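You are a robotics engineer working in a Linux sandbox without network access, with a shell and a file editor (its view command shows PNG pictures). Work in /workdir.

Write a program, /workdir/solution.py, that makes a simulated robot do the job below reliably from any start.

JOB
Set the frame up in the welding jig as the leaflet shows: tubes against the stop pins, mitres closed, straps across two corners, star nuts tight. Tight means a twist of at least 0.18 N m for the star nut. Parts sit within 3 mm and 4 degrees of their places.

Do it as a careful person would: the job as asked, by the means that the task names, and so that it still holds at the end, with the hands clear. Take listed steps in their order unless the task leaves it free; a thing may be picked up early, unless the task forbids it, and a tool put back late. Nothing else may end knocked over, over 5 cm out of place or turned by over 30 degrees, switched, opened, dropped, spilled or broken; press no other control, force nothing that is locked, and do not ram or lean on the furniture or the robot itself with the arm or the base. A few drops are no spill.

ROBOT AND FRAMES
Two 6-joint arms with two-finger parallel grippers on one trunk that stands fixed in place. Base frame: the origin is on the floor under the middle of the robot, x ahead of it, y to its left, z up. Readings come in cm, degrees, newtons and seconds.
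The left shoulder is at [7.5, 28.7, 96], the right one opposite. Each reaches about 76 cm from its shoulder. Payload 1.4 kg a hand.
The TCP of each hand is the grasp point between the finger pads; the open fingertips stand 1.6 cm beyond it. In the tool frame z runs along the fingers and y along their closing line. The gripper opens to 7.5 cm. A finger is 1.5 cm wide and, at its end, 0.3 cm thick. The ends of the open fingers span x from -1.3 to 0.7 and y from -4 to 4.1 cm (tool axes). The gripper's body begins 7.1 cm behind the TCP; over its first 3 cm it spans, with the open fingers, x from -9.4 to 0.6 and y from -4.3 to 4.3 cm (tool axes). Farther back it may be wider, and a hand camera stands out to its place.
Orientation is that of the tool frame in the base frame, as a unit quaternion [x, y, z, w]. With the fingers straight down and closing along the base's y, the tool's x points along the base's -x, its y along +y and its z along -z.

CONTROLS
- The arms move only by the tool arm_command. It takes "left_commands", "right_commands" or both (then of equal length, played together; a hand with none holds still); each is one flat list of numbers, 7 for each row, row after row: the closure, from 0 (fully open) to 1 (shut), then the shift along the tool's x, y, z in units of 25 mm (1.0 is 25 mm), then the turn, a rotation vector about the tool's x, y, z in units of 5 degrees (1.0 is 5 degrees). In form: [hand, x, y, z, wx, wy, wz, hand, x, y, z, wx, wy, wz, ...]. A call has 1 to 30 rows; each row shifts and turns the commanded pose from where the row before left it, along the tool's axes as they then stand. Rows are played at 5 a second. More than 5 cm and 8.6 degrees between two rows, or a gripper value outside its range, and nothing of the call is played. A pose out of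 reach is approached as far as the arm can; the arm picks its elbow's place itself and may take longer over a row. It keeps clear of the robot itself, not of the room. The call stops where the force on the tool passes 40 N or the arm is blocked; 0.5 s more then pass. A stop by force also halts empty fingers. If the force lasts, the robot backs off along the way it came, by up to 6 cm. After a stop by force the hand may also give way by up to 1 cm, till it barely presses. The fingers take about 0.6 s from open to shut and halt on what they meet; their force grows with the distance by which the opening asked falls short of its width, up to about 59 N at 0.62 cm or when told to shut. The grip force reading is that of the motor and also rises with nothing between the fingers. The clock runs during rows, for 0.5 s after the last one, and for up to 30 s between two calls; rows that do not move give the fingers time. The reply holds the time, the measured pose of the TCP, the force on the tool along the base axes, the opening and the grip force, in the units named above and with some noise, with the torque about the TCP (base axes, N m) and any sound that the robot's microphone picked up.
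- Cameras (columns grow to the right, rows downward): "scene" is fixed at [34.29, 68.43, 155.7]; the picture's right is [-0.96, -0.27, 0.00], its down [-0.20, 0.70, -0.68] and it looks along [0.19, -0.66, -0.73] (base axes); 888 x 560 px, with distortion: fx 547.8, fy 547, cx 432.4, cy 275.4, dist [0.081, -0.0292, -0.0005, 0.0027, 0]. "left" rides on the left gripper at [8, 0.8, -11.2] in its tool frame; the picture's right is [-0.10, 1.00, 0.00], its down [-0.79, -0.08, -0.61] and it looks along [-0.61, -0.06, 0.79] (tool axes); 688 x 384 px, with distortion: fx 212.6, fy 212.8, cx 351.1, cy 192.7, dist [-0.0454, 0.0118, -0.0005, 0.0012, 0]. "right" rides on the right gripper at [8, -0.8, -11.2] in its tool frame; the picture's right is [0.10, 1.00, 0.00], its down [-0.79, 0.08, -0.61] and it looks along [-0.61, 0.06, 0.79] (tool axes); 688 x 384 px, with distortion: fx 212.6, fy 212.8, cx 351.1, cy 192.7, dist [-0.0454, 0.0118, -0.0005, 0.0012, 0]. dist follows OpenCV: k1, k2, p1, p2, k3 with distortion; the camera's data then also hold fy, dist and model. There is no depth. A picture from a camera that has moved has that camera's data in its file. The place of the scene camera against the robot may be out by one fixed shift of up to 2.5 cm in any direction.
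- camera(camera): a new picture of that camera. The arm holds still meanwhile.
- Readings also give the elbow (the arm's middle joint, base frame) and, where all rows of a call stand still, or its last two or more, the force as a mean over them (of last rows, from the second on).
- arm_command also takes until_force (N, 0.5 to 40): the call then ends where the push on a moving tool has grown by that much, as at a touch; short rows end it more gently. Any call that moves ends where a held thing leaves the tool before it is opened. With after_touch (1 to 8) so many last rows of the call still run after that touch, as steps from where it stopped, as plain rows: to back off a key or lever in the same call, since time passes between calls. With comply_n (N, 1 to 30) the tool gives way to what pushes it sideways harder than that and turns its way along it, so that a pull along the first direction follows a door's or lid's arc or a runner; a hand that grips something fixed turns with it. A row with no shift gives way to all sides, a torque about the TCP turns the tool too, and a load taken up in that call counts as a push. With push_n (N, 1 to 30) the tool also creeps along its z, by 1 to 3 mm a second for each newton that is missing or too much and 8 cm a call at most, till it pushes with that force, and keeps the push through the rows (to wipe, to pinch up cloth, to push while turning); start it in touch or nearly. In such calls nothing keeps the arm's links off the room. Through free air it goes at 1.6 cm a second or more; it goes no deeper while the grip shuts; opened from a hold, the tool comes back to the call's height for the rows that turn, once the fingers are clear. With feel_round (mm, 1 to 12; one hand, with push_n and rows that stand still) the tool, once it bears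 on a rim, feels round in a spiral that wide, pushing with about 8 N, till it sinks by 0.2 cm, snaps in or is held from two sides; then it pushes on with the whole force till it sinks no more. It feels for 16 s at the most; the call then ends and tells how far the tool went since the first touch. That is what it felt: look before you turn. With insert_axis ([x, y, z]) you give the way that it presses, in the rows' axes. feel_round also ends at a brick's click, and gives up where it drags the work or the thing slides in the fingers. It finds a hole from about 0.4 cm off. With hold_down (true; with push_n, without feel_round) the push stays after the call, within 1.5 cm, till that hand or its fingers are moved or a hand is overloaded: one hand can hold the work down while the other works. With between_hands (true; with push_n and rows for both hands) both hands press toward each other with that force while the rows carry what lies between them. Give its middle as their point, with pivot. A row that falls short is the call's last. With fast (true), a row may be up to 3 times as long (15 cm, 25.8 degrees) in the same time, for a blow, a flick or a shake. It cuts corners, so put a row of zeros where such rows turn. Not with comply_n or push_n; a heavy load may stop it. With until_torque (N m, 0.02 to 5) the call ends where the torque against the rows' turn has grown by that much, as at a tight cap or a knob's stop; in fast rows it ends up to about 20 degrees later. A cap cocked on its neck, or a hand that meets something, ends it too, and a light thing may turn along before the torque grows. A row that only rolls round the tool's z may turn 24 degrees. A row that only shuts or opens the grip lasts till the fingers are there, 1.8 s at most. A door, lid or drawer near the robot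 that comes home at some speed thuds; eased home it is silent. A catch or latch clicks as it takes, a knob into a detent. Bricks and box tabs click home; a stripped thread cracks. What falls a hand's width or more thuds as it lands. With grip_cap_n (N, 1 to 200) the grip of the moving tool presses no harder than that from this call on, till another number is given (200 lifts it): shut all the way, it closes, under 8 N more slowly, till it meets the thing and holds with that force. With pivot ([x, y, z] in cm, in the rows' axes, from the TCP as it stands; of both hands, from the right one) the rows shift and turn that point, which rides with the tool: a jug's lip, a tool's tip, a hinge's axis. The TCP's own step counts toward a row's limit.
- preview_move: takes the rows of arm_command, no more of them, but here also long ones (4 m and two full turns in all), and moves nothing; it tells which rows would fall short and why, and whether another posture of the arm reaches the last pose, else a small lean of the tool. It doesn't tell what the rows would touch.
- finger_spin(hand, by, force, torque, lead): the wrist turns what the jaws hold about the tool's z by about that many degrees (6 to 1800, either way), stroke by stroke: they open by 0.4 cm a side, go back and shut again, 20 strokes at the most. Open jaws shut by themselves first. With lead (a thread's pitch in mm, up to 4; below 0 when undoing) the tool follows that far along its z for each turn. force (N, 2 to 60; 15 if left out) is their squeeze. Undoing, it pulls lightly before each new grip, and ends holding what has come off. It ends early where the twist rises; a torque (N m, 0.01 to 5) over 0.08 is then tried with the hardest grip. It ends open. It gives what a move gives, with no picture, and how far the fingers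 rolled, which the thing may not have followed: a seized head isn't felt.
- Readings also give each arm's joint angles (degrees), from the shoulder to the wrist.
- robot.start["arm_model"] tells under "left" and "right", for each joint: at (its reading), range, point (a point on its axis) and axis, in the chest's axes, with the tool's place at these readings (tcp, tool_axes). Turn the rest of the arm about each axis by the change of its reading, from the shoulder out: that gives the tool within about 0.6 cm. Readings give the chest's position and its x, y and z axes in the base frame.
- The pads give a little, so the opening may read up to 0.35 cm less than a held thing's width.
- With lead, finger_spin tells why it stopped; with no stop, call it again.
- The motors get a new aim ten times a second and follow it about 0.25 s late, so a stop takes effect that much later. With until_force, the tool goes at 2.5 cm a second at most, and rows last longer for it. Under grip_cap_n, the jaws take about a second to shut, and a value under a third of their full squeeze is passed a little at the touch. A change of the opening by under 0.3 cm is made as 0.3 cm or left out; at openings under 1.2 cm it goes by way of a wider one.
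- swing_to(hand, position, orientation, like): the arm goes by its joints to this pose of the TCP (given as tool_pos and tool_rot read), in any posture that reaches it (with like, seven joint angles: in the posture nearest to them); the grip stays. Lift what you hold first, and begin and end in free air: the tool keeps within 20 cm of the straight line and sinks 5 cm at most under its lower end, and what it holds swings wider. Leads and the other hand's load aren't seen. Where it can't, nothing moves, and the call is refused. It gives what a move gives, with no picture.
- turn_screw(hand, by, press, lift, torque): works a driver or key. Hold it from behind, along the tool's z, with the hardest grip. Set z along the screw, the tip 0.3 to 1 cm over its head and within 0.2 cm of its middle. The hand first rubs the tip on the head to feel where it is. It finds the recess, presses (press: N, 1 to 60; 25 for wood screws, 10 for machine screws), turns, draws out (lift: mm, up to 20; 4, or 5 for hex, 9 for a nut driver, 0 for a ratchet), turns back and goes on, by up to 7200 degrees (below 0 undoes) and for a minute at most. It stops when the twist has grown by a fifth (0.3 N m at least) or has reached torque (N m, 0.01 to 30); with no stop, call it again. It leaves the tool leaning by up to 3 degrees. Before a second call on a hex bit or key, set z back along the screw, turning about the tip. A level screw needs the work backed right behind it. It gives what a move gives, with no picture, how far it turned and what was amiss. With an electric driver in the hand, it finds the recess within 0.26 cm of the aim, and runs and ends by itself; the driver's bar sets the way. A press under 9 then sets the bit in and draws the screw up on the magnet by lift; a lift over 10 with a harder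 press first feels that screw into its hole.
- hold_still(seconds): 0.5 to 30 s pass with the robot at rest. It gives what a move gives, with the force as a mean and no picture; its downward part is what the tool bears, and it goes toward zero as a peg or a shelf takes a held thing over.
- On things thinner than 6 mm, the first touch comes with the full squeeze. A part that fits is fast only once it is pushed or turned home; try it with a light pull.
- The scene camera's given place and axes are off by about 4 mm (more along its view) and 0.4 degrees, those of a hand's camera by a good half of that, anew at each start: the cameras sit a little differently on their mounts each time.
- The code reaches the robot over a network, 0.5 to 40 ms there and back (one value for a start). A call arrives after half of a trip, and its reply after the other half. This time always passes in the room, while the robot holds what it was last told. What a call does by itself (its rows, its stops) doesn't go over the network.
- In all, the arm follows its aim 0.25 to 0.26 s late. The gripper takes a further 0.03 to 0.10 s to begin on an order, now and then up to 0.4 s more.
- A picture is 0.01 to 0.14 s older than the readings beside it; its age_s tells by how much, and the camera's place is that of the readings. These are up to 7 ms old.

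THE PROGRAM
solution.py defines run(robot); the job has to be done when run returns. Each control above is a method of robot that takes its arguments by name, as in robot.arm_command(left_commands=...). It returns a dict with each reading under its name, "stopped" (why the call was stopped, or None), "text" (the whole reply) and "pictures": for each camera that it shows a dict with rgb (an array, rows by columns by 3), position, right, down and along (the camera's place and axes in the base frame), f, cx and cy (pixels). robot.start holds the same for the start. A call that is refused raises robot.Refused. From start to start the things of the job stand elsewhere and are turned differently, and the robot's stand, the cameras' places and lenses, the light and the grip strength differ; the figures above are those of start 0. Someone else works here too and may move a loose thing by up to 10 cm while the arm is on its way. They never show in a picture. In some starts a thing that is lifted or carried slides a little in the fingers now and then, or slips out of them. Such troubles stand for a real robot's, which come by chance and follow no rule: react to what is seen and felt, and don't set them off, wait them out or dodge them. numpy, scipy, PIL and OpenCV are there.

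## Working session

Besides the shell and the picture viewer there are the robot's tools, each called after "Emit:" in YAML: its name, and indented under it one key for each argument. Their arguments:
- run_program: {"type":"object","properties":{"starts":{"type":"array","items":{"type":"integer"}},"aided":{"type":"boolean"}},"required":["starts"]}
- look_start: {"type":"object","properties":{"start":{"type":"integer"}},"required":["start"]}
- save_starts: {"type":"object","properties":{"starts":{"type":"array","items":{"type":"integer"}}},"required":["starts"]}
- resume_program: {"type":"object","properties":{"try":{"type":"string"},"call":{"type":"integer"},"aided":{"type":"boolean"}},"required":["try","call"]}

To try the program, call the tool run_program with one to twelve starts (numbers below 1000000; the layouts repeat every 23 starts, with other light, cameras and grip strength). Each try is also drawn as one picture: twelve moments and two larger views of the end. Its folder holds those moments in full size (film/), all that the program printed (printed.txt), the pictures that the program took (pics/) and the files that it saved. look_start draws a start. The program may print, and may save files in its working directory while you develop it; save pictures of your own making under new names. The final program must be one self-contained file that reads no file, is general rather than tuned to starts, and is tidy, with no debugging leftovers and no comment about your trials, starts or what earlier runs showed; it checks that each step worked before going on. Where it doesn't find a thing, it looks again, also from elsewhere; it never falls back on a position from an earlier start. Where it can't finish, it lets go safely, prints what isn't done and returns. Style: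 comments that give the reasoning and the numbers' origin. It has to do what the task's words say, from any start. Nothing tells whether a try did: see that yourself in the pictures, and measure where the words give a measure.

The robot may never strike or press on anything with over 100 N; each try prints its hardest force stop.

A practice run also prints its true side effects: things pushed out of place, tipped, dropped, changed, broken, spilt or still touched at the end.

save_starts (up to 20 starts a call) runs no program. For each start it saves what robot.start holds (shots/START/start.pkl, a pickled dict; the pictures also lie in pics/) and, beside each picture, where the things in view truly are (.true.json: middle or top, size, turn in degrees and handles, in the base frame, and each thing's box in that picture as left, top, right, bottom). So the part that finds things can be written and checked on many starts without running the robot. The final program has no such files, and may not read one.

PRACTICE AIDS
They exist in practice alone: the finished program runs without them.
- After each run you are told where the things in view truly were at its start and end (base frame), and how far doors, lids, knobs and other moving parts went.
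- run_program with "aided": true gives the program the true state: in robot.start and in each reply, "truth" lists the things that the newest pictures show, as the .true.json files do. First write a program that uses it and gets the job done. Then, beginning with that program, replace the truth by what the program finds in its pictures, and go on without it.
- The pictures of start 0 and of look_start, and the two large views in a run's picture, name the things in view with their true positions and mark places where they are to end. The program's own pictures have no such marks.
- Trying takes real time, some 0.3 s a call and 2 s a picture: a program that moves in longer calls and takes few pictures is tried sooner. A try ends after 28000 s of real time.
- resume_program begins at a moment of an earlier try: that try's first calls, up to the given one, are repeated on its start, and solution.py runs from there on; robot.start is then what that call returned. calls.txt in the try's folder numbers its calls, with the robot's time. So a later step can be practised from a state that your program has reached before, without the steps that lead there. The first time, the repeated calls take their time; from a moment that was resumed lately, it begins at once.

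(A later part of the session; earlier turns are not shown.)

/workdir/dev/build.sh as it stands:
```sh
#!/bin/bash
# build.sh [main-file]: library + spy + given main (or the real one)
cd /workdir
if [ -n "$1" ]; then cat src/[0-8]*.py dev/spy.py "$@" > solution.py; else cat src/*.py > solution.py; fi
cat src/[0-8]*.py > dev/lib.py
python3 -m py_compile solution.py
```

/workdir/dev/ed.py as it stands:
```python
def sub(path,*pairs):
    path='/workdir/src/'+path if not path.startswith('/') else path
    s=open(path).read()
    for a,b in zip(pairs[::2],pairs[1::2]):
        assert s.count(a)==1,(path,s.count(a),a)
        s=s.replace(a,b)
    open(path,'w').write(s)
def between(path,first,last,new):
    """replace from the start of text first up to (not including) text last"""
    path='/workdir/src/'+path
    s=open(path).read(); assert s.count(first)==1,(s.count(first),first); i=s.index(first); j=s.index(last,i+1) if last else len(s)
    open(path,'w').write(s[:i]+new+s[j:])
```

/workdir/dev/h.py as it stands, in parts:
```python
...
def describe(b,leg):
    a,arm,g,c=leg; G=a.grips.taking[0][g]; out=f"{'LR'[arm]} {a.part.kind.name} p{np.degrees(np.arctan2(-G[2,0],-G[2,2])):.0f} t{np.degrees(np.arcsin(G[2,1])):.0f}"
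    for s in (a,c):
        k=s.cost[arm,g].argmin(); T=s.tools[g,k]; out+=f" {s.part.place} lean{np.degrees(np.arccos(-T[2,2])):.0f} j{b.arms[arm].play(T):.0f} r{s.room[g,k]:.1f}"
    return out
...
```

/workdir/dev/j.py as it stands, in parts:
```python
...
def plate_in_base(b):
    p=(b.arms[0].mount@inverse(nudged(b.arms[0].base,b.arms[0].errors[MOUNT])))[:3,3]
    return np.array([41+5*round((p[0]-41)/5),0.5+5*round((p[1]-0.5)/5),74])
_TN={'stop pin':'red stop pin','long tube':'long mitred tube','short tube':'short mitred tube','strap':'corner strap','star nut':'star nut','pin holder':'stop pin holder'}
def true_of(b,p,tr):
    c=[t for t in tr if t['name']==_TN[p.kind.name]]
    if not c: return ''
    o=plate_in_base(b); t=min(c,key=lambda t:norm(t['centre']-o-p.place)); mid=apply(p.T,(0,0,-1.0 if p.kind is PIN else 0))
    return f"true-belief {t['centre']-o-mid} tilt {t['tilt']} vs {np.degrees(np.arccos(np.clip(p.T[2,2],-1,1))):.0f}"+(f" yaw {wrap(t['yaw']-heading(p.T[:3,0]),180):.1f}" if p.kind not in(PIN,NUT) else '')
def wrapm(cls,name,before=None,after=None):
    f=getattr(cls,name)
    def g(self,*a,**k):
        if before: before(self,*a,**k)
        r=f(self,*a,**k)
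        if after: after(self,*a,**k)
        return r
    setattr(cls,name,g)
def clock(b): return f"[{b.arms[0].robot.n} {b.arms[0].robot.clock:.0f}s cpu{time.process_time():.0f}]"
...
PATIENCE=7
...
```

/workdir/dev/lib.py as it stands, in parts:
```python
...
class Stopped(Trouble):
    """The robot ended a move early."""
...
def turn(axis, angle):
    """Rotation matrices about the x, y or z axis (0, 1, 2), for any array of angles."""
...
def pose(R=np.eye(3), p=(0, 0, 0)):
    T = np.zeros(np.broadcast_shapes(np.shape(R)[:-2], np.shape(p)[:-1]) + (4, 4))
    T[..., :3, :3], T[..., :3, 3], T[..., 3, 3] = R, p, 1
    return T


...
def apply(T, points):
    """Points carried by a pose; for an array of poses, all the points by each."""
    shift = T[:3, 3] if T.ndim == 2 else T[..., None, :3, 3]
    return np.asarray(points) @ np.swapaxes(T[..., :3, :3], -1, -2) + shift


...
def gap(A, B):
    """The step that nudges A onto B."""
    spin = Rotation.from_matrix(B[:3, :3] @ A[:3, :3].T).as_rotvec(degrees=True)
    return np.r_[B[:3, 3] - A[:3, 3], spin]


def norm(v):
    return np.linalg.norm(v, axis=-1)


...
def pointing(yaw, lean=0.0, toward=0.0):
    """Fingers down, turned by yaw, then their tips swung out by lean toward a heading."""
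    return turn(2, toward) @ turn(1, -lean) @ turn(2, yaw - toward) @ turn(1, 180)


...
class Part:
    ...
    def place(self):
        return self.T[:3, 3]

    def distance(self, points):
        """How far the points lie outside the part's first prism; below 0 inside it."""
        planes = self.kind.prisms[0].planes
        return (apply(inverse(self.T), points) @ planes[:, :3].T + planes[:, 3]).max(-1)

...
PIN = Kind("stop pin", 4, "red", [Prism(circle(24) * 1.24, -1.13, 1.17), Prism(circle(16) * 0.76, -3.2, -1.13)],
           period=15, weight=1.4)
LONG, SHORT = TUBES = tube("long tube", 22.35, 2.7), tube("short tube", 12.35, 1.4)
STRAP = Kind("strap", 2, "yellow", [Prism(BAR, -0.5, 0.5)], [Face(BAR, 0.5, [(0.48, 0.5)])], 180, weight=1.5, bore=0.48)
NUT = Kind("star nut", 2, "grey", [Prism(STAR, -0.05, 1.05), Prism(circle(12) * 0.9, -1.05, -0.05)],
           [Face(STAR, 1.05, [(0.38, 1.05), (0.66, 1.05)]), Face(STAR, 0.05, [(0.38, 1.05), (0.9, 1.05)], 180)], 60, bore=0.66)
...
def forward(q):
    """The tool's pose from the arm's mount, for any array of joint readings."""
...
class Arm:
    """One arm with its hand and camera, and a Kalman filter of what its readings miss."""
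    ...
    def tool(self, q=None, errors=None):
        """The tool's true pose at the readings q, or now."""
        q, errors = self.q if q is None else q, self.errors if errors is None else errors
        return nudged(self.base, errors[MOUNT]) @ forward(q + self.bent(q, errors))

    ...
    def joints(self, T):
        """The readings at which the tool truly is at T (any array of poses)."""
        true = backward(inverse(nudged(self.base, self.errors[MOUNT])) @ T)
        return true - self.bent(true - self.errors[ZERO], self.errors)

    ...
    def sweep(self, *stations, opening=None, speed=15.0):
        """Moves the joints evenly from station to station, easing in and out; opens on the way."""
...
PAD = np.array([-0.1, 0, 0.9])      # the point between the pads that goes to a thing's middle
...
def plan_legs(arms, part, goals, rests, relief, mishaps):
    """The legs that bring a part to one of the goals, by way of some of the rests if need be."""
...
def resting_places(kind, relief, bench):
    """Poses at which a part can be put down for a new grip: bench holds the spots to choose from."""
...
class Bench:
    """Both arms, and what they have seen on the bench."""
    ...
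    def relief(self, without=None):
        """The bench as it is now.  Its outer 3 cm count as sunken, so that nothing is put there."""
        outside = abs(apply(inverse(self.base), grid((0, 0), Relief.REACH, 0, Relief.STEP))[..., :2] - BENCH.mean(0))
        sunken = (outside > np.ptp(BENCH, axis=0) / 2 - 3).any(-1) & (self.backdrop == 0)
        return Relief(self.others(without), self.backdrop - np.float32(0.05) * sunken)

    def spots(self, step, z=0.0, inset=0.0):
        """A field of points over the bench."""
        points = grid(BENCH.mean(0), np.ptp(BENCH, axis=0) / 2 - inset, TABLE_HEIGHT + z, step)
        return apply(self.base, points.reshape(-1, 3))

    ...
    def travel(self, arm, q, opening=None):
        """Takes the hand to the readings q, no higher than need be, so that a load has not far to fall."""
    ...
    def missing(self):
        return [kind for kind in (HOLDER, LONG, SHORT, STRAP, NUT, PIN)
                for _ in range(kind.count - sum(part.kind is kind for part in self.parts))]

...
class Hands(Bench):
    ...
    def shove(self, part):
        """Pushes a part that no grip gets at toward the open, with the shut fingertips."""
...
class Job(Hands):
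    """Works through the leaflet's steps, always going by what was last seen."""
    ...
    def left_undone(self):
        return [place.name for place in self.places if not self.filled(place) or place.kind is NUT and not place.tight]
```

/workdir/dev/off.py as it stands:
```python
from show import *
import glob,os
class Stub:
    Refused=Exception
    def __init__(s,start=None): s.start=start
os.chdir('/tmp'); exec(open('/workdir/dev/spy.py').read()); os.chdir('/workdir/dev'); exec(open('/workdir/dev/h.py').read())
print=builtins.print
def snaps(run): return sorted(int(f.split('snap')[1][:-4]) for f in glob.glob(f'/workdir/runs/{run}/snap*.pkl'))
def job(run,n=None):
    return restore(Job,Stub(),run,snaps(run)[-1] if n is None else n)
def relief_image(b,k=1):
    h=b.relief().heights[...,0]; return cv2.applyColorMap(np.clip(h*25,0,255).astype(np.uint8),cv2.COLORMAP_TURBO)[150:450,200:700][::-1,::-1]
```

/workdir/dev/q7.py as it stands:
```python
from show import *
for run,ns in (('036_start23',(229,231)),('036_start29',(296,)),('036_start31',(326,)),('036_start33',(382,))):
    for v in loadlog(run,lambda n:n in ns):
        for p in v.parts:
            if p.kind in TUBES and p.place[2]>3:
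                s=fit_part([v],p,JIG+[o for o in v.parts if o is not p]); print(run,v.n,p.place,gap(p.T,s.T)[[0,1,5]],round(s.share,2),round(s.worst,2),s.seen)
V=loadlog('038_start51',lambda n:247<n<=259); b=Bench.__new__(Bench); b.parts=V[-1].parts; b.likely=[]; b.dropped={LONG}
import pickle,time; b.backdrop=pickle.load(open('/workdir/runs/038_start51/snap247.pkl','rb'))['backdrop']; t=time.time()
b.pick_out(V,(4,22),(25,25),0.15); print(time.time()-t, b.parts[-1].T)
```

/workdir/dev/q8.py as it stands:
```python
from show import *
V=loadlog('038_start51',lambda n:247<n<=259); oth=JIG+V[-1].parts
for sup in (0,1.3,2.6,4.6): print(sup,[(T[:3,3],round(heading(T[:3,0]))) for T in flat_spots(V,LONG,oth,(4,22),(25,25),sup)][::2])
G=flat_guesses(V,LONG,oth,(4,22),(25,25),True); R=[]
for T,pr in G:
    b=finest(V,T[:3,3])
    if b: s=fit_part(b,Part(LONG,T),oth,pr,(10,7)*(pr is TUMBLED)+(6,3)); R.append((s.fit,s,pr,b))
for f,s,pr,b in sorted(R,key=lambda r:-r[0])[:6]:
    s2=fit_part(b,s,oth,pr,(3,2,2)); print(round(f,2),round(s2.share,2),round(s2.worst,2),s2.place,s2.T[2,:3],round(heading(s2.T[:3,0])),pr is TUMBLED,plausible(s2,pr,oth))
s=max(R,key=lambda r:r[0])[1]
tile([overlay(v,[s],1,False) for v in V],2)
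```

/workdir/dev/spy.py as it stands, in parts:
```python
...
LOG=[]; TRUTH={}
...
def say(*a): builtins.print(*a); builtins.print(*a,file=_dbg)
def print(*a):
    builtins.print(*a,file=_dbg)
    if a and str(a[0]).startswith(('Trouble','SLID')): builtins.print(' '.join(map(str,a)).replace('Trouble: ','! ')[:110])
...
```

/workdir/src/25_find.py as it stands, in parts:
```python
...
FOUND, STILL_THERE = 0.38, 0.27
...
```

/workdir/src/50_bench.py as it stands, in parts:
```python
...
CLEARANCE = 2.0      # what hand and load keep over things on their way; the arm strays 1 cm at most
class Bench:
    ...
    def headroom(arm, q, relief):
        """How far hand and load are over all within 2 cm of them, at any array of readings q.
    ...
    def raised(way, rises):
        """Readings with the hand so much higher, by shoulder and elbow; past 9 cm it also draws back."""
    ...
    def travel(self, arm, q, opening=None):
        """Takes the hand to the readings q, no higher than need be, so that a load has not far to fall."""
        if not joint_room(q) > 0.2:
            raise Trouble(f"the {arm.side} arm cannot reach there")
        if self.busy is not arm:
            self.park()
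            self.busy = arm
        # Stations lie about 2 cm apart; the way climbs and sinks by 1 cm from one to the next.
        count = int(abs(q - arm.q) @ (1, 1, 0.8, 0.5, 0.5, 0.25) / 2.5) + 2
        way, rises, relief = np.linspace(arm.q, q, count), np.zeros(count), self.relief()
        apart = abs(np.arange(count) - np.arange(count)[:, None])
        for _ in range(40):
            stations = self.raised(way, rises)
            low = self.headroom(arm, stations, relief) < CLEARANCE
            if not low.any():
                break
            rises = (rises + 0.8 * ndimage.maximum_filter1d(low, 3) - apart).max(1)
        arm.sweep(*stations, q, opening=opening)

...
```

View /tmp/a.png

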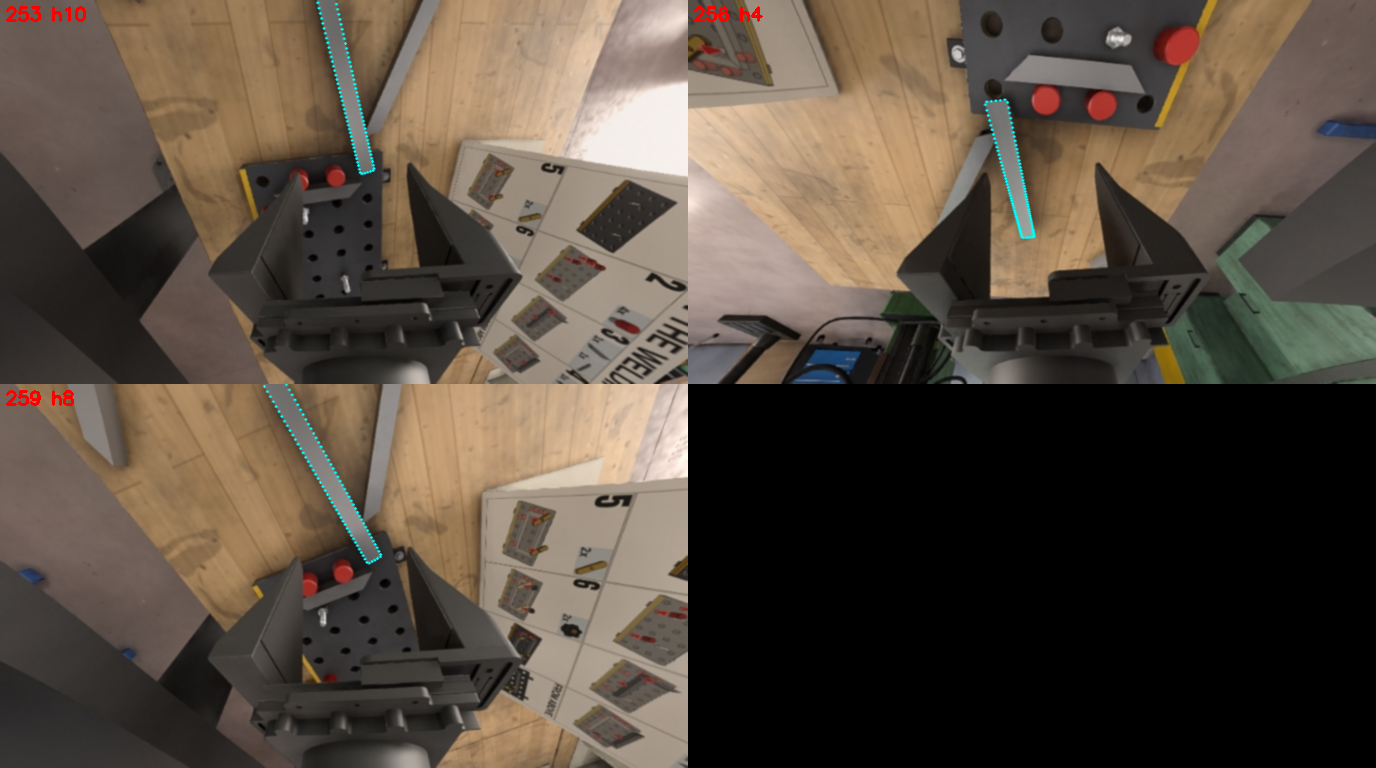

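```bash
cd /workdir/dev; cat >> q8.py <<'E'
print([(o.kind.name,round(float(o.distance(s.place)),1)) for o in oth], apply(s.T,LONG.points)[:,2].min())
E
python3 q8.py | tail -1; grep -n -A10 "^def plausible" ../src/25_find.py
```

```text
[('plate', 8.6), ('stud', 17.4), ('stud', 29.3), ('pin holder', 41.9), ('long tube', 4.9), ('short tube', 22.8), ('strap', 36.7), ('strap', 45.9), ('star nut', 53.5), ('star nut', 64.6), ('stop pin', 32.4), ('stop pin', 19.2), ('stop pin', 10.2), ('stop pin', 12.2), ('short tube', 12.4)] 0.12229778857042906
243:def plausible(part, prior, others):
244-    """Whether a thing can be at this pose."""
245-    if any(other.kind is not STUD and other.distance(part.place) < 0 for other in others):
246-        return False
247-    if prior is TUMBLED:            # it is clearly aslant and not in the bench
248-        upward = abs(part.T[2, 1:]).max() if part.kind in TUBES else abs(part.T[2, 2])
249-        return upward < np.cos(3 * DEG) and apply(part.T, part.kind.points)[:, 2].min() > -0.4
250-    sunk = part.kind is PIN and part.T[2, 2] > 0.9 and over_plate(part.place) and part.place[2] < PLATE_TOP + 2
251-    return not sunk or norm(HOLES[:, :2] - part.place[:2]).min() < 0.3
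252-
253-
```

```bash
cd /workdir/dev; sed -i 's/abs(part.T\[2, 1:\]).max()/abs(part.T[2, 1:3]).max()/' ../src/25_find.py
cat > inj.py <<'E'
_rng=np.random.default_rng(int(time.time()*1e3)%2**31); _P={PIN:.2,LONG:.3,SHORT:.35,STRAP:.45,NUT:.5}; _count={}
_send=Arm.send; _travel=Bench.travel
def _inj_travel(b,arm,q,opening=None):
    L=arm.load; arm.slip=bool(L and L.lifted and _count.get(L.kind,0)<2 and _rng.random()<_P[L.kind] and b.troubles<PATIENCE-4 and b.attempt)
    try: _travel(b,arm,q,opening)
    finally: arm.slip=False
def _inj_send(a,aims,openings=None,**k):
    if getattr(a,'slip',False):
        a.slip=False; n=int(_rng.integers(2,max(min(len(aims)-5,14),3))); _count[a.load.kind]=_count.get(a.load.kind,0)+1
        _send(a,aims[:n+2],[0]*n+[a.load.width+1.5]*2); a.aim=None
        raise Stopped(f'INJ {a.load.kind.name} row {n}/{len(aims)} z{(a.tool()@a.load.T)[2,3]:.0f}')
    return _send(a,aims,openings,**k)
Arm.send=_inj_send; Bench.travel=_inj_travel; PATIENCE=18
E
cat >> j.py <<'E'
import resource
def finish(b):
    say('END',clock(b),'troubles',b.troubles,'undone',len(b.left_undone()),b.left_undone()[:2],resource.getrusage(0).ru_maxrss//1000,'MB')
wrapm(Job,'shove',lambda b,p:say('SHOVE',clock(b),p.kind.name,p.place.round(0),p.T[2,:3].round(1)))
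wrapm(Job,'topple',lambda b,*a:say('TOPPLE',clock(b)))
_po=Job.pick_out
def _po2(b,views,*a):
    old=list(b.parts); _po(b,views,*a); tr=[t for e in LOG[-len(views):] for t in e['truth']]
    if len(old)>3:
        for p in b.parts:
            if p not in old: print('   FOUND',p.kind.name,p.place,p.T[2,:3],round(p.fit,2),true_of(b,p,tr))
        for k in set(b.missing()): print('   MISSING',k.name,{(*(np.array(t['centre'])-plate_in_base(b)).round(0).tolist(),t['tilt']) for t in tr if t['name']==_TN[k.name]})
Job.pick_out=_po2
E
cd ..; dev/build.sh dev/h.py dev/j.py; cd dev; python3 q7.py | tail -6; cat > q9.py <<'E'
from off import *
import resource
b=job('038_start51',247); b.arms[0].load=None
p=Part(LONG,pose(turn(2,100)@turn(1,8)@turn(0,90),(5.01,23.63,2.44))); b.parts.append(p); rel=b.relief(p); t=time.time()
c,legs=plan_legs(b.arms,p,[b.places[5].T],lambda:resting_places(LONG,rel,b.spots(6,0,7)),rel,[]); print(c,time.time()-t); [print('  ',describe(b,l)) for l in legs]
for R in (turn(0,180),turn(1,45),turn(1,90)):
    p=Part(NUT,pose(R,(-8,-22,1.1))); t=time.time()
    c,legs=plan_legs(b.arms,p,[b.places[-1].T],lambda:resting_places(NUT,rel,b.spots(6,0,7)),rel,[]); print(c,time.time()-t); [print('  ',describe(b,l)) for l in legs]
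print(resource.getrusage(0).ru_maxrss//1000)
class Done(Exception): pass
def fake(self,*st,**k):
    st=np.array(st); print('stations',len(st),'z',self.tool(st)[:,2,3].round(1)); raise Done
Arm.sweep=fake; b.busy=a=b.arms[0]; a.q=a.joints(pose(pointing(0),(0,30,5)))
for load in (None,Part(LONG,pose(turn(1,180),PAD))):
    a.load=load; t=time.time()
    try: b.travel(a,a.joints(pose(pointing(60),(-5.25,0,8))))
    except Done: print(time.time()-t)
a.load=None; t=time.time()
try: b.shove(b.parts[-1])
except Done: print(time.time()-t)
E
python3 q9.py
```

```text
036_start33 382 [-5.3   0.04  3.6 ] [0.01 0.02 0.09] 0.82 0.23 70
   found long tube [ 5.01 23.63  2.44] [-0.98 -0.18 -0.03] 0.97
6.961179733276367 [[ 0.17 -0.06 -0.98  5.01]
 [-0.97  0.13 -0.18 23.63]
 [ 0.14  0.99 -0.03  2.44]
 [ 0.    0.    0.    1.  ]]
4.899736642837524 1.2128221988677979
   L long tube p0 t-90 [ 5.01 23.63  2.44] lean8 j17 r2.2 [ 2.81 30.34  1.  ] lean60 j40 r2.2
   L long tube p0 t0 [ 2.81 30.34  1.  ] lean0 j15 r2.2 [-5.25  0.    3.6 ] lean0 j34 r1.0
1000009.1727682352 9.377273797988892
1000001.7436731458 1.4053092002868652
1000006.8977683783 1.483306646347046
141
stations 40 z [11.6 11.7 11.8 11.1 11.2 11.3 11.4 11.5 11.6 11.7 11.8 11.8 11.1 11.2 11.3 11.4 11.4 11.5 11.6 11.7 11.8 11.8 11.1 11.2 11.2 11.3 11.4 11.5 11.5 11.6 11.7 11.7 11.8 11.  11.1 11.2 11.2 11.3 11.3
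  8. ]
0.08030295372009277
stations 40 z [ 9.1  9.2  9.3  9.4  9.5  9.6  9.7  9.   9.1  9.2  9.2  9.3  9.4  9.5  9.6  9.7  9.8  9.8  9.9 10.6 11.8 11.8 11.9 12.  12.1 12.1 12.2 12.3 11.5 11.6 11.7 11.7 11.8 11.9 11.9 12.  12.1 11.3 11.3
  8. ]
0.1022803783416748
stations 37 z [11.6 11.7 11.7 11.7 11.7 11.8 11.  11.  11.1 11.1 11.2 11.2 11.3 11.4 11.4 11.5 11.6 11.6 11.7 11.  11.1 11.2 11.3 11.4 11.5 11.6 11.7 11.8 11.1 11.2 11.4 11.5 11.6 11.8 11.9 11.2  7.9]
1.35853910446167
```

```bash
cd /workdir/dev; python3 - <<'E'
from ed import *
between('50_bench.py','        # Stations lie about','        arm.sweep(*stations, q','''        # Stations lie about 2 cm apart (a degree moves the camera or a tube's end by 0.2 cm);
        # the way climbs and sinks by 1 cm at most from one to the next.
        step = gap(forward(arm.q), forward(q))
        count = int((norm(step[:3]) + 0.2 * norm(step[3:])) / 2) + 2
        way, rises, relief = np.linspace(arm.q, q, count), np.zeros(count), self.relief()
        apart = abs(np.arange(count) - np.arange(count)[:, None])
        for _ in range(20):
            stations = self.raised(way, rises)
            lack = np.clip(CLEARANCE - self.headroom(arm, stations, relief), 0, 2)
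            if lack.max() < 0.1:
                break
            rises = (ndimage.maximum_filter1d(rises + lack, 3, mode="nearest") * ndimage.maximum_filter1d(lack > 0, 3) - apart).max(1).clip(rises)
''')
sub('50_bench.py','''            rises = (ndimage.maximum_filter1d(rises + lack, 3, mode="nearest") * ndimage.maximum_filter1d(lack > 0, 3) - apart).max(1).clip(rises)
''','''            needs = np.where(lack > 0, rises + lack, needs)
            rises = (needs - np.maximum(apart - 1, 0)).max(1)
''','''way, rises, relief = np.linspace(arm.q, q, count), np.zeros(count), self.relief()
''','''way, relief = np.linspace(arm.q, q, count), self.relief()
        needs = rises = np.zeros(count)
''')
sub('/workdir/dev/q9.py','(-8,-22,1.1)','(-4,-50,1.1)','b.places[-1].T','b.places[-2].T')
E
cd ..; dev/build.sh dev/h.py dev/j.py; cd dev; python3 q9.py
```

```text
4.899736642837524 1.1306591033935547
   L long tube p0 t-90 [ 5.01 23.63  2.44] lean8 j17 r2.2 [ 2.81 30.34  1.  ] lean60 j40 r2.2
   L long tube p0 t0 [ 2.81 30.34  1.  ] lean0 j15 r2.2 [-5.25  0.    3.6 ] lean0 j34 r1.0
1000008.5499999821 5.628766298294067
2.2001230716705322 1.3250362873077393
   R star nut p35 t0 [ -4.  -50.    1.1] lean10 j24 r2.2 [-2.5   7.5   7.38] lean35 j9 r1.4
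6.653181821107864 1.59458327293396
   R star nut p75 t0 [ -4.  -50.    1.1] lean15 j19 r2.2 [-13.91  -0.39   1.05] lean45 j57 r1.4
   L star nut p0 t0 [-13.91  -0.39   1.05] lean0 j46 r1.4 [-2.5   7.5   7.38] lean0 j21 r1.4
141
stations 23 z [11.  11.2 11.2 11.2 11.2 11.2 11.1 11.1 11.1 11.1 11.1 11.1 11.1 11.1 11.1 11.1 11.1 11.1 11.1 11.1 11.1 11.1  8. ]
0.08506417274475098
stations 23 z [ 8.9  9.1  9.1  9.1  9.1  9.   9.   9.   9.1  9.3 10.1 11.3 11.5 11.6 11.6 11.6 11.5 11.5 11.4 11.4 11.4 11.4  8. ]
0.07691073417663574
stations 23 z [11.  11.  11.  11.1 11.1 11.1 11.1 11.1 11.1 11.  11.1 11.1 11.1 11.1 11.1 11.1 11.1 11.2 11.2 11.2 11.2 11.2  7.9]
1.299407720565796
```

```bash
cd /workdir && wc -l src/*.py && cat dev/build.sh && cat src/00_head.py src/10_parts.py
```

```text
   113 src/00_head.py
   147 src/10_parts.py
    54 src/15_hand.py
   224 src/20_view.py
   265 src/25_find.py
   286 src/30_arm.py
   202 src/40_plan.py
   234 src/50_bench.py
   273 src/60_hands.py
   278 src/70_job.py
     7 src/90_run.py
  2083 total
#!/bin/bash
# build.sh [main-file]: library + spy + given main (or the real one)
cd /workdir
if [ -n "$1" ]; then cat src/[0-8]*.py dev/spy.py "$@" > solution.py; else cat src/*.py > solution.py; fi
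cat src/[0-8]*.py > dev/lib.py
python3 -m py_compile solution.py
"""Sets a mitred frame up in the welding jig: pins, tubes, straps, star nuts.

Lengths are in cm and angles in degrees.  All places are given in the jig's frame: its
origin is on the table under the plate's middle, x points away from the yellow edge,
y to the left and z up.  The plate's grid of holes is the yardstick: every picture of a
hand camera that shows it corrects that arm's model.
"""
from collections import namedtuple

import cv2
import numpy as np
from scipy import ndimage
from scipy.linalg import block_diag
from scipy.spatial import ConvexHull
from scipy.spatial.transform import Rotation

DEG = np.pi / 180
UP = np.array([0.0, 0.0, 1.0])


class Trouble(Exception):
    """A step did not go as planned; the caller looks again and tries anew."""


class Stopped(Trouble):
    """The robot ended a move early."""


# ---------------------------------------------------------------- poses

def turn(axis, angle):
    """Rotation matrices about the x, y or z axis (0, 1, 2), for any array of angles."""
    c, s = np.cos(np.multiply(angle, DEG)), np.sin(np.multiply(angle, DEG))
    i, j = (axis + 1) % 3, (axis + 2) % 3
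    R = np.zeros(np.shape(angle) + (3, 3))
    R[..., axis, axis], R[..., i, i], R[..., j, j], R[..., i, j], R[..., j, i] = 1, c, c, -s, s
    return R


def pose(R=np.eye(3), p=(0, 0, 0)):
    T = np.zeros(np.broadcast_shapes(np.shape(R)[:-2], np.shape(p)[:-1]) + (4, 4))
    T[..., :3, :3], T[..., :3, 3], T[..., 3, 3] = R, p, 1
    return T


def inverse(T):
    return np.linalg.inv(T)


def apply(T, points):
    """Points carried by a pose; for an array of poses, all the points by each."""
    shift = T[:3, 3] if T.ndim == 2 else T[..., None, :3, 3]
    return np.asarray(points) @ np.swapaxes(T[..., :3, :3], -1, -2) + shift


def shifted(T, shift):
    T = T.copy()
    T[..., :3, 3] += shift
    return T


def nudged(T, step):
    """T shifted by step[:3] and turned about its own origin by the rotation vector step[3:]."""
    R = cv2.Rodrigues(np.asarray(step[3:], float) * DEG)[0]
    return pose(R @ T[:3, :3], T[:3, 3] + step[:3])


def gap(A, B):
    """The step that nudges A onto B."""
    spin = Rotation.from_matrix(B[:3, :3] @ A[:3, :3].T).as_rotvec(degrees=True)
    return np.r_[B[:3, 3] - A[:3, 3], spin]


def norm(v):
    return np.linalg.norm(v, axis=-1)


def unit(v):
    return v / np.maximum(norm(v), 1e-9)[..., None]


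def heading(v):
    return np.degrees(np.arctan2(v[1], v[0]))


def wrap(angle, period=360):
    return (angle + period / 2) % period - period / 2


def flat(x, y, z, yaw=0.0):
    return pose(turn(2, yaw), (x, y, z))


def circle(count):
    """Unit vectors evenly round the z axis."""
    return turn(2, np.arange(count) * 360 / count)[:, :, 0]


def pointing(yaw, lean=0.0, toward=0.0):
    """Fingers down, turned by yaw, then their tips swung out by lean toward a heading."""
    return turn(2, toward) @ turn(1, -lean) @ turn(2, yaw - toward) @ turn(1, 180)


def eased(count):
    """Shares of a way, the last being 1, in steps that are half as long at both ends."""
    share = np.arange(1, count + 1) / count
    return 0.5 * share + 0.5 * share ** 2 * (3 - 2 * share)


def slopes(function, count, step=1e-3):
    """A function's value at zero and its Jacobian there."""
    value = function(np.zeros(count))
    return value, np.stack([(function(e) - value) / step for e in np.eye(count) * step], -1)


# ---------------------------------------------------------------- the jig and its parts

SQUARE = [(1, 1), (-1, 1), (-1, -1), (1, -1)]


def at_height(outline, z):
    return np.c_[outline, np.full(len(outline), z)]


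def planes_round(corners):
    """The faces of the corners' convex hull, as rows of outward normal and offset."""
    return np.unique(ConvexHull(corners).equations.round(4), axis=0)


def rounded(length, width, radius):
    arcs = circle(16)[:, :2].reshape(4, 4, 2)
    arcs = np.concatenate([arcs, np.roll(arcs, -1, 0)[:, :1]], 1)
    middles = np.multiply(SQUARE, (length / 2 - radius, width / 2 - radius))
    return (middles[:, None] + radius * arcs).reshape(-1, 2)


def mitred(length):
    """A tube from above, its long side toward +y."""
    return [(length / 2, 1), (-length / 2, 1), (2 - length / 2, -1), (length / 2 - 2, -1)]


def divided(corners):
    """A closed outline with its sides cut into pieces of 0.5 cm at most: one look at a picture for each."""
    corners = np.array(corners, float)[:, :2]
    return np.vstack([np.linspace(a, b, int(norm(b - a) / 0.5) + 1, endpoint=False)
                      for a, b in zip(corners, np.roll(corners, -1, 0))])


def rim(outline, z):
    """The pieces of an anticlockwise outline at the height z, as (points, outward, along)."""
    after = np.roll(outline, -1, 0)
    along = at_height(unit(after - outline), 0)
    return np.stack([at_height((outline + after) / 2, z), np.cross(along, UP), along])


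class Face:
    """A flat side by which a thing is known: its outline at the height z and circles (radius, z), rolled about x."""

    def __init__(self, corners, z, circles=(), roll=0):
        R = turn(0, roll)
        self.normal, self.rim = R[:, 2], rim(divided(corners), z) @ R.T
        self.circles = np.concatenate([np.zeros((3, 0, 3))] + [
            np.stack([circle(12) * radius + height * UP, circle(12), np.cross(UP, circle(12))])
            for radius, height in circles], 1) @ R.T


class Prism:
    """An outline in x and y (anticlockwise), drawn out from the height low to high."""

    def __init__(self, corners, low, high):
        corners = np.array(corners, float)[:, :2]
        self.outline, self.low, self.high = divided(corners), low, high
        self.corners = np.vstack([at_height(corners, low), at_height(corners, high)])
        self.points = np.vstack([at_height(self.outline, low), at_height(self.outline, high)])
        self.planes, self.rim = planes_round(self.corners), rim(self.outline, high)

    def edges(self, eye):
        """All pieces of edge that face the eye, like rim as (points, outward, along)."""
        middle, normal, along = self.rim
        front, found = ((eye - middle) * normal).sum(1) > 0, []
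        for z, way in ((self.high, 1), (self.low, -1)):
            if (eye[2] - z) * way > 0:
                found.append(np.stack([at_height(middle[:, :2], z), normal, along]))
            else:
                found.append(np.stack([at_height(middle[:, :2], z), way * UP + 0 * normal, along])[:, front])
        for z in np.arange(self.low + 0.25, self.high - 0.2, 0.25):
            found.append(np.stack([at_height(self.outline, z), normal + np.roll(normal, 1, 0),
                                   UP + 0 * normal])[:, front != np.roll(front, 1)])
        return np.concatenate(found, 1)

    def blocks(self, eye, points):
        """Which of the points the prism hides from the eye; its outer 0.5 mm do not count."""
        a = self.planes[:, :3] @ eye + self.planes[:, 3] + 0.05
        b = points @ self.planes[:, :3].T + self.planes[:, 3] + 0.05
        share = a / np.where(a == b, 1e-9, a - b)
        return np.where(a > b, share, 0).max(1, initial=0) < np.where(a > b, 1, share).min(1, initial=1)


class Kind:
    """A sort of thing: its prisms (the first has its colour), the faces that may lie on top, and its weight in N."""

    def __init__(self, name, count, tint, prisms, faces=(), period=360, weight=0.0, bore=0.0):
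        self.name, self.count, self.tint, self.prisms, self.period = name, count, tint, prisms, period
        self.weight, self.bore = weight, bore
        self.top, self.bottom = prisms[0].high, min(prism.low for prism in prisms)
        self.points = np.vstack([prism.points for prism in prisms])
        self.faces = faces or [Face(prisms[0].outline, self.top)]


def tube(name, length, weight):
    """A square tube; rolled over, it shows its long or its short wall."""
    walls = [Face(np.multiply(SQUARE, (wall / 2, 1)), 1, roll=roll) for wall, roll in ((length, -90), (length - 4, 90))]
    return Kind(name, 2, "grey", [Prism(mitred(length), -1, 1)], [Face(mitred(length), 1)] + walls, weight=weight)


class Part:
    def __init__(self, kind, T):
        self.kind, self.T = kind, T

    @property
    def place(self):
        return self.T[:3, 3]

    def distance(self, points):
        """How far the points lie outside the part's first prism; below 0 inside it."""
        planes = self.kind.prisms[0].planes
        return (apply(inverse(self.T), points) @ planes[:, :3].T + planes[:, 3]).max(-1)

    def hides(self, eye, points):
        back = inverse(self.T)
        return np.any([prism.blocks(apply(back, eye), apply(back, points)) for prism in self.kind.prisms], 0)


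# All sizes were measured in the hand cameras' pictures, against the holes' pitch of 5 cm.
TABLE_HEIGHT = 74.0
BENCH = np.array([(26.5, -52.0), (78.0, 76.0)])     # base frame; at the right another bench adjoins
PLATE_TOP, PLATE_HALF, HOLE_RADIUS = 2.6, (10.0, 15.0), 0.8
STUDS = np.array([(-2.5, 7.5), (2.5, -7.5)])
# The holes' rims are eased, so their dark begins 0.4 mm under the plate's top.
HOLES = np.array([(x, y, PLATE_TOP - 0.04) for x in np.arange(-7.5, 8, 5) for y in np.arange(-12.5, 13, 5)
                  if norm(STUDS - (x, y)).min() > 1])
STUD_TOP = PLATE_TOP + 4.7
NUT_WIDTH = 3.75
STAR = circle(36) * (1.67 + 0.22 * np.cos(np.arange(36) * 60 * DEG))[:, None]
BAR = rounded(9.75, 2.15, 0.87)

# A pin's head is 2.4 cm high; its chamfers make it look a little lower.
PIN = Kind("stop pin", 4, "red", [Prism(circle(24) * 1.24, -1.13, 1.17), Prism(circle(16) * 0.76, -3.2, -1.13)],
           period=15, weight=1.4)
LONG, SHORT = TUBES = tube("long tube", 22.35, 2.7), tube("short tube", 12.35, 1.4)
STRAP = Kind("strap", 2, "yellow", [Prism(BAR, -0.5, 0.5)], [Face(BAR, 0.5, [(0.48, 0.5)])], 180, weight=1.5, bore=0.48)
NUT = Kind("star nut", 2, "grey", [Prism(STAR, -0.05, 1.05), Prism(circle(12) * 0.9, -1.05, -0.05)],
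           [Face(STAR, 1.05, [(0.38, 1.05), (0.66, 1.05)]), Face(STAR, 0.05, [(0.38, 1.05), (0.9, 1.05)], 180)], 60, bore=0.66)
HOLDER = Kind("pin holder", 1, "green", [Prism(rounded(20.8, 5.6, 0.6), -1.2, 1.2)], period=180)
PLATE = Kind("plate", 1, "grey", [Prism(rounded(2 * PLATE_HALF[0], 2 * PLATE_HALF[1], 0.3), 0, PLATE_TOP)])
STUD = Kind("stud", 2, "grey", [Prism(circle(8) * 0.42, PLATE_TOP + 1.3, STUD_TOP),
                                Prism(circle(6) * 0.8, PLATE_TOP, PLATE_TOP + 1.3)])
STUD.points = np.vstack([at_height(circle(8)[:, :2] * 0.42, z) for z in np.arange(STUD_TOP, PLATE_TOP, -0.8)]
                        + [STUD.prisms[1].points])
JIG = [Part(PLATE, pose())] + [Part(STUD, flat(*stud, 0)) for stud in STUDS]
```

```bash
cd /workdir && cat src/70_job.py src/90_run.py
```

```text
# ---------------------------------------------------------------- the job

class Place:
    """Where a part belongs.

    A part with a depth is joined to a hole or stud so high over its pose.  A tube comes down
    aside of its pose, clear of the pins and of the tubes before it, and then slides home.
    """

    def __init__(self, name, kind, T, depth=None, aside=(0, 0, 0)):
        self.name, self.kind, self.T, self.depth, self.aside = name, kind, T, depth, np.array(aside)
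        self.corrections, self.tight = 0, False

    def guesses(self):
        """The poses, with their priors, from which a part that is here will be found."""
        if self.kind is not NUT:
            return [(self.T, RESTING)]
        return [(flat(*self.T[:2, 3], z, yaw), ON_STUD) for z in np.linspace(NUT_SEATED, NUT_STARTED, 3) for yaw in (0, 20, 40)]


# A nut slips 9 mm down its stud before the thread takes, and is then six turns off the strap.
NUT_SEATED, NUT_STARTED, THREAD_PITCH = PLATE_TOP + 4.02, PLATE_TOP + 4.78, 0.125
TWIST = 0.35            # N m; as the stop comes late the nut gets about 0.6, well over the 0.18 asked
PATIENCE = 14           # troubles after which the job is given up
STROKE = 170            # degrees that fit into one call


def leaflet_steps():
    """The places to fill, step by step.  The tubes are 2 cm square and the pins' heads 2.5 cm thick."""
    tube, strap = PLATE_TOP + 1, PLATE_TOP + 2.5
    return [
        [Place(f"stop pin at ({x}, {y})", PIN, flat(x, y, PLATE_TOP + 1.2), 2.0)
         for x, y in ((2.5, 12.5), (-2.5, 12.5), (-7.5, 7.5), (-7.5, -7.5))],
        [Place("left tube", SHORT, flat(0, 10.25, tube), aside=(0, -0.3, 0))],
        [Place("near tube", LONG, flat(-5.25, 0, tube, 90), aside=(0.25, -0.6, 0))],
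        [Place("far tube", LONG, flat(5.25, 0, tube, -90), aside=(0.2, -0.3, 0))],
        [Place("right tube", SHORT, flat(0, -10.25, tube, 180), aside=(0, -0.35, 0))],
        [Place(f"{side} strap", STRAP, flat(*stud, strap, 45), 2.7) for side, stud in zip(("left", "right"), STUDS)],
        [Place(f"{side} star nut", NUT, flat(*stud, NUT_STARTED), 0.95) for side, stud in zip(("left", "right"), STUDS)],
    ]


class Job(Hands):
    """Works through the leaflet's steps, always going by what was last seen."""

    def __init__(self, robot):
        super().__init__(robot)
        self.steps = leaflet_steps()
        self.places = sum(self.steps, [])
        self.likely = [(place.kind, *guess) for place in self.places for guess in place.guesses()]
        self.checked = None             # the kind of part before which the jig was last looked over
        self.troubles = 0
        self.attempt, self.mishaps = None, []       # the arm and the tool's pose being gone for, and those that failed

    def occupant(self, place):
        """The part that is at a place, or so near that it need not be lifted again."""
        for part in self.parts:
            if part.kind is place.kind:
                if offset(part, place.T) < (0.3 if part.kind is PIN else 1.0):
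                    return part

    def filled(self, place):
        """Parts are asked to be within 3 mm; half of that is aimed at, with more allowed after each try."""
        part = self.occupant(place)
        covered = place.kind in TUBES and any(self.occupant(strap) for strap in self.steps[-2])
        return bool(part) and (part.kind in (PIN, NUT) or offset(part, place.T) < 0.17 + 0.05 * place.corrections + 0.1 * covered)

    # ---- placing

    def fill(self, places):
        """Does the first leg of the cheapest way to fill one of the places."""
        kind, ways = places[0].kind, []
        taken = [self.occupant(place) for place in self.places]
        if any(self.occupant(place) for place in places):
            places = [place for place in places if self.occupant(place)][:1]
            parts = [self.occupant(places[0])]
        else:
            parts = [part for part in self.parts if part.kind is kind and part not in taken]
            # One that has strayed onto the plate comes first, as it may be in the way of the others.
            parts = [part for part in parts if over_plate(apply(part.T, kind.points)).any()
                     and part.place[2] > 1.3] or parts
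        for part in parts:
            relief = self.relief(part)
            ways.append(plan_legs(self.arms, part, [place.T for place in places],
                                  lambda: resting_places(kind, relief, self.spots(6, 0, 7)), relief, self.mishaps))
        legs = min(ways, key=lambda way: way[0])[1]
        if legs:
            self.carry(legs[0], next((place for place in places if place.T is legs[0][3].part.T), None))
        elif parts[0] in taken:         # it stays as it is unless that is too far out
            places[0].corrections += 1
        else:
            self.shove(parts[0])
            self.troubles += 1

    def carry(self, leg, place):
        """Takes a part from one stop to the next, which is a place in the jig or only a rest."""
        start, which, grip, end = leg
        arm, part = self.arms[which], start.part
        taken, put = (stop.cost[which, grip].argmin() for stop in (start, end))
        self.attempt = arm, start.tools[grip, taken]
        self.travel(arm, arm.joints(shifted(start.tools[grip, taken], HOVER * UP)), start.opening(grip, taken))
        seen = self.sight(arm, part)
        lies_near = place and self.occupant(place) is part
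        if lies_near:
            if self.filled(place):
                return
            place.corrections += 1
        self.grasp(arm, part, seen, grip, taken)
        T = arm.tool() if lies_near else end.tools[grip, put]
        goals, opening = end.part.T @ end.grips.alike, end.opening(grip, put)
        goal = goals[np.argmax(((T @ arm.load.T)[:3, :3] * goals[:, :3, :3]).sum((1, 2)))]
        if not lies_near:
            self.lift(arm)
            self.attempt = arm, T
            if end.grips.topples[grip]:
                return self.topple(arm, T, goal[2, 3] + part.kind.bottom, opening)
            aside = place.aside if place else 0
            self.bring(arm, goal, aside)
            depth = place.depth if place else 2.0 * (part.kind is PIN and in_plate(goal))
            self.enter(arm, goal, depth) if depth else self.lower(arm, goal, aside)
        if place and place.kind not in (PIN, NUT):
            self.slide_home(arm, goal)
        self.release(arm, goal, opening)

    # ---- tightening

    def longest_stroke(self, nut):
        """An arm, and the tool's poses 5 degrees apart for its longest clockwise stroke on the seated nut.

        Where upright fingers are out of reach, leaning ones go round the stud's axis.
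        """
        grips, relief = GRIPS[NUT], self.relief(nut)
        T = grips.tools(Part(NUT, flat(*nut.place[:2], NUT_SEATED)))[0]
        T = np.tile(T[:, ::-1], (1, 2, 1, 1))
        step, strokes = 720 / T.shape[1], []
        roomy = np.array([relief.room(apply(row, hand_points(NUT_WIDTH + 1.8))) > 0.3 for row in T])
        for arm in self.arms:
            good = roomy & (arm.play(T) > 3) & (arm.play(shifted(T, HOVER * UP)) > 1)
            joined = good[:, 1:] & good[:, :-1] & (abs(np.diff(arm.joints(T), axis=1)).max(-1) < 2.5 * step)
            for poses, row in zip(T, joined):
                for run, in ndimage.find_objects(ndimage.label(row)[0]):
                    spare = max(run.stop - run.start - int(STROKE / step), 0)
                    first, last = run.start + spare // 2, run.stop - (spare + 1) // 2
                    lean = np.degrees(np.arccos(-poses[0, 2, 2]))
                    strokes.append(((last - first) * step - lean + spare / 10, arm, poses[first], (last - first) * step))
        if not strokes:
            raise Trouble("no hand can turn the nut")
        return max(strokes, key=lambda stroke: stroke[0])[1:]

    def nut_height(self, arm, nut, place):
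        """Measures how far a nut on its stud still is over the strap."""
        view = self.look(arm)
        seen = max((fit_part([view], Part(NUT, T), self.others(nut), prior) for T, prior in place.guesses()),
                   key=lambda part: part.share)
        print("   nut", seen.place, round(seen.place[2] - NUT_SEATED, 2), round(seen.share, 2))  #DBG
        if seen.share < STILL_THERE:
            self.forget(nut)
            raise Trouble("the nut is not on its stud")
        nut.T = seen.T
        return seen.place[2] - NUT_SEATED

    def tighten(self, place):
        """Runs a nut down stroke by stroke till it resists."""
        nut = self.occupant(place)
        axis = pose(p=(*place.T[:2, 3], 0))
        nut.T[:2, 3] = axis[:2, 3]
        arm, start, arc = self.longest_stroke(nut)
        print("   stroke", arm.side, arc, np.degrees(np.arccos(-start[2, 2])))  #DBG
        opening = NUT_WIDTH + 1.8

        def hand(turned, height):
            return shifted(axis @ pose(turn(2, -turned)) @ inverse(axis) @ start, np.multiply.outer(height, UP))

        self.travel(arm, arm.joints(hand(0, HOVER)), opening)
        height = self.nut_height(arm, nut, place)
        arm.settle(hand(0, HOVER), 0.2)
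        arm.glide(hand(0, height), 5)
        ahead, back = arc * eased(int(arc / 6.4) + 1), arc * (1 - eased(int(arc / 6.4) + 1))
        for _ in range(int(9 * 360 / arc)):
            arm.settle(hand(0, height), 0.25, tries=2)
            arm.grip(0)
            if abs(arm.opening - NUT_WIDTH) > 0.45:
                raise Trouble("the fingers do not close on the nut")
            height = max(height - THREAD_PITCH * arc / 360, 0)
            try:
                # The aim sinks 2 mm more than the thread does, which presses lightly for it to take.
                arm.follow(arm.joints(hand(ahead, height - 0.2)), free=False, until_torque=TWIST)
                turned = arc
            except Stopped as stop:
                turned = wrap(heading(start[:3, 1]) - heading(arm.tool()[:3, 1]))
                print("   ", stop, turned, height)  #DBG
                if self.resists(arm, hand, turned):
                    self.let_go(arm, opening)
                    place.tight = self.nut_height(arm, nut, place) < 0.25
                    if not place.tight:
                        raise Trouble("the nut resists before it is down on the strap")
                    return
            print("   turned", gap(hand(turned, height), arm.tool()), np.array(arm.reply[arm.side + "_ft_torque"]))  #DBG
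            arm.grip(opening)
            arm.follow(arm.joints(hand(back[back < turned + 1], height)))
        raise Trouble("the nut does not get tight")

    def resists(self, arm, hand, turned):
        """Whether the gripped nut stands a steady twist, as the motors' torque shows it."""
        height = arm.tool()[2, 3] - hand(turned, 0)[2, 3]
        for ahead in range(3, 16, 2):
            arm.send([arm.joints(hand(turned + ahead, height))] * 4)
            twist = arm.reply[arm.side + "_ft_torque"][2]
            print("   resists", ahead, twist, gap(hand(turned, height), arm.tool()))  #DBG
            if twist > 0.45:
                return True
        return False

    # ---- the whole

    def check_jig(self):
        """Measures all that is in the jig once more, from three sides."""
        self.review(self.look_over(np.array([place.T[:3, 3] for place in self.places]), 3, 10))

    def advance(self):
        """Does the next thing that is to be done; says whether there was one."""
        for step in self.steps:
            if places := [place for place in step if not self.filled(place)]:
                kind = places[0].kind
                if kind in (STRAP, NUT) and self.checked is not kind:
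                    self.checked = kind
                    self.check_jig()
                elif kind in self.missing():
                    self.search(np.zeros(3))
                    if kind in self.missing():
                        raise Trouble(f"a {kind.name} was not found")
                else:
                    self.fill(places)
                return True
        for place in self.steps[-1]:
            if not place.tight:
                self.tighten(place)
                return True
        return False

    def recover(self):
        """Gets the hand empty and clear, then looks what has become of the things near it."""
        if self.busy:
            place = self.busy.tool()[:3, 3]
            self.empty_hand()
            self.search(place)

    def work(self):
        self.survey()
        upset = False
        for _ in range(80):             # an untroubled job takes 16 to 25 rounds
            try:
                if upset:
                    self.recover()
                    upset = False
                if not self.advance():
                    break
                self.attempt = None
            except Trouble as trouble:
                print("Trouble:", trouble)
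                upset, self.troubles = True, self.troubles + 1
                self.mishaps, self.attempt = self.mishaps + [self.attempt] * bool(self.attempt), None
            if self.troubles > PATIENCE:
                break
        self.withdraw()

    def withdraw(self):
        """Leaves the bench with empty hands."""
        for step in (self.empty_hand, self.park):
            try:
                step()
            except Trouble as trouble:
                print("Trouble:", trouble)

    def left_undone(self):
        return [place.name for place in self.places if not self.filled(place) or place.kind is NUT and not place.tight]


def run(robot):
    job = Job(robot)
    job.work()
    undone = job.left_undone()
    print("Not done: " + ", ".join(undone) if undone else "The frame is set up and both nuts are tight.")
```

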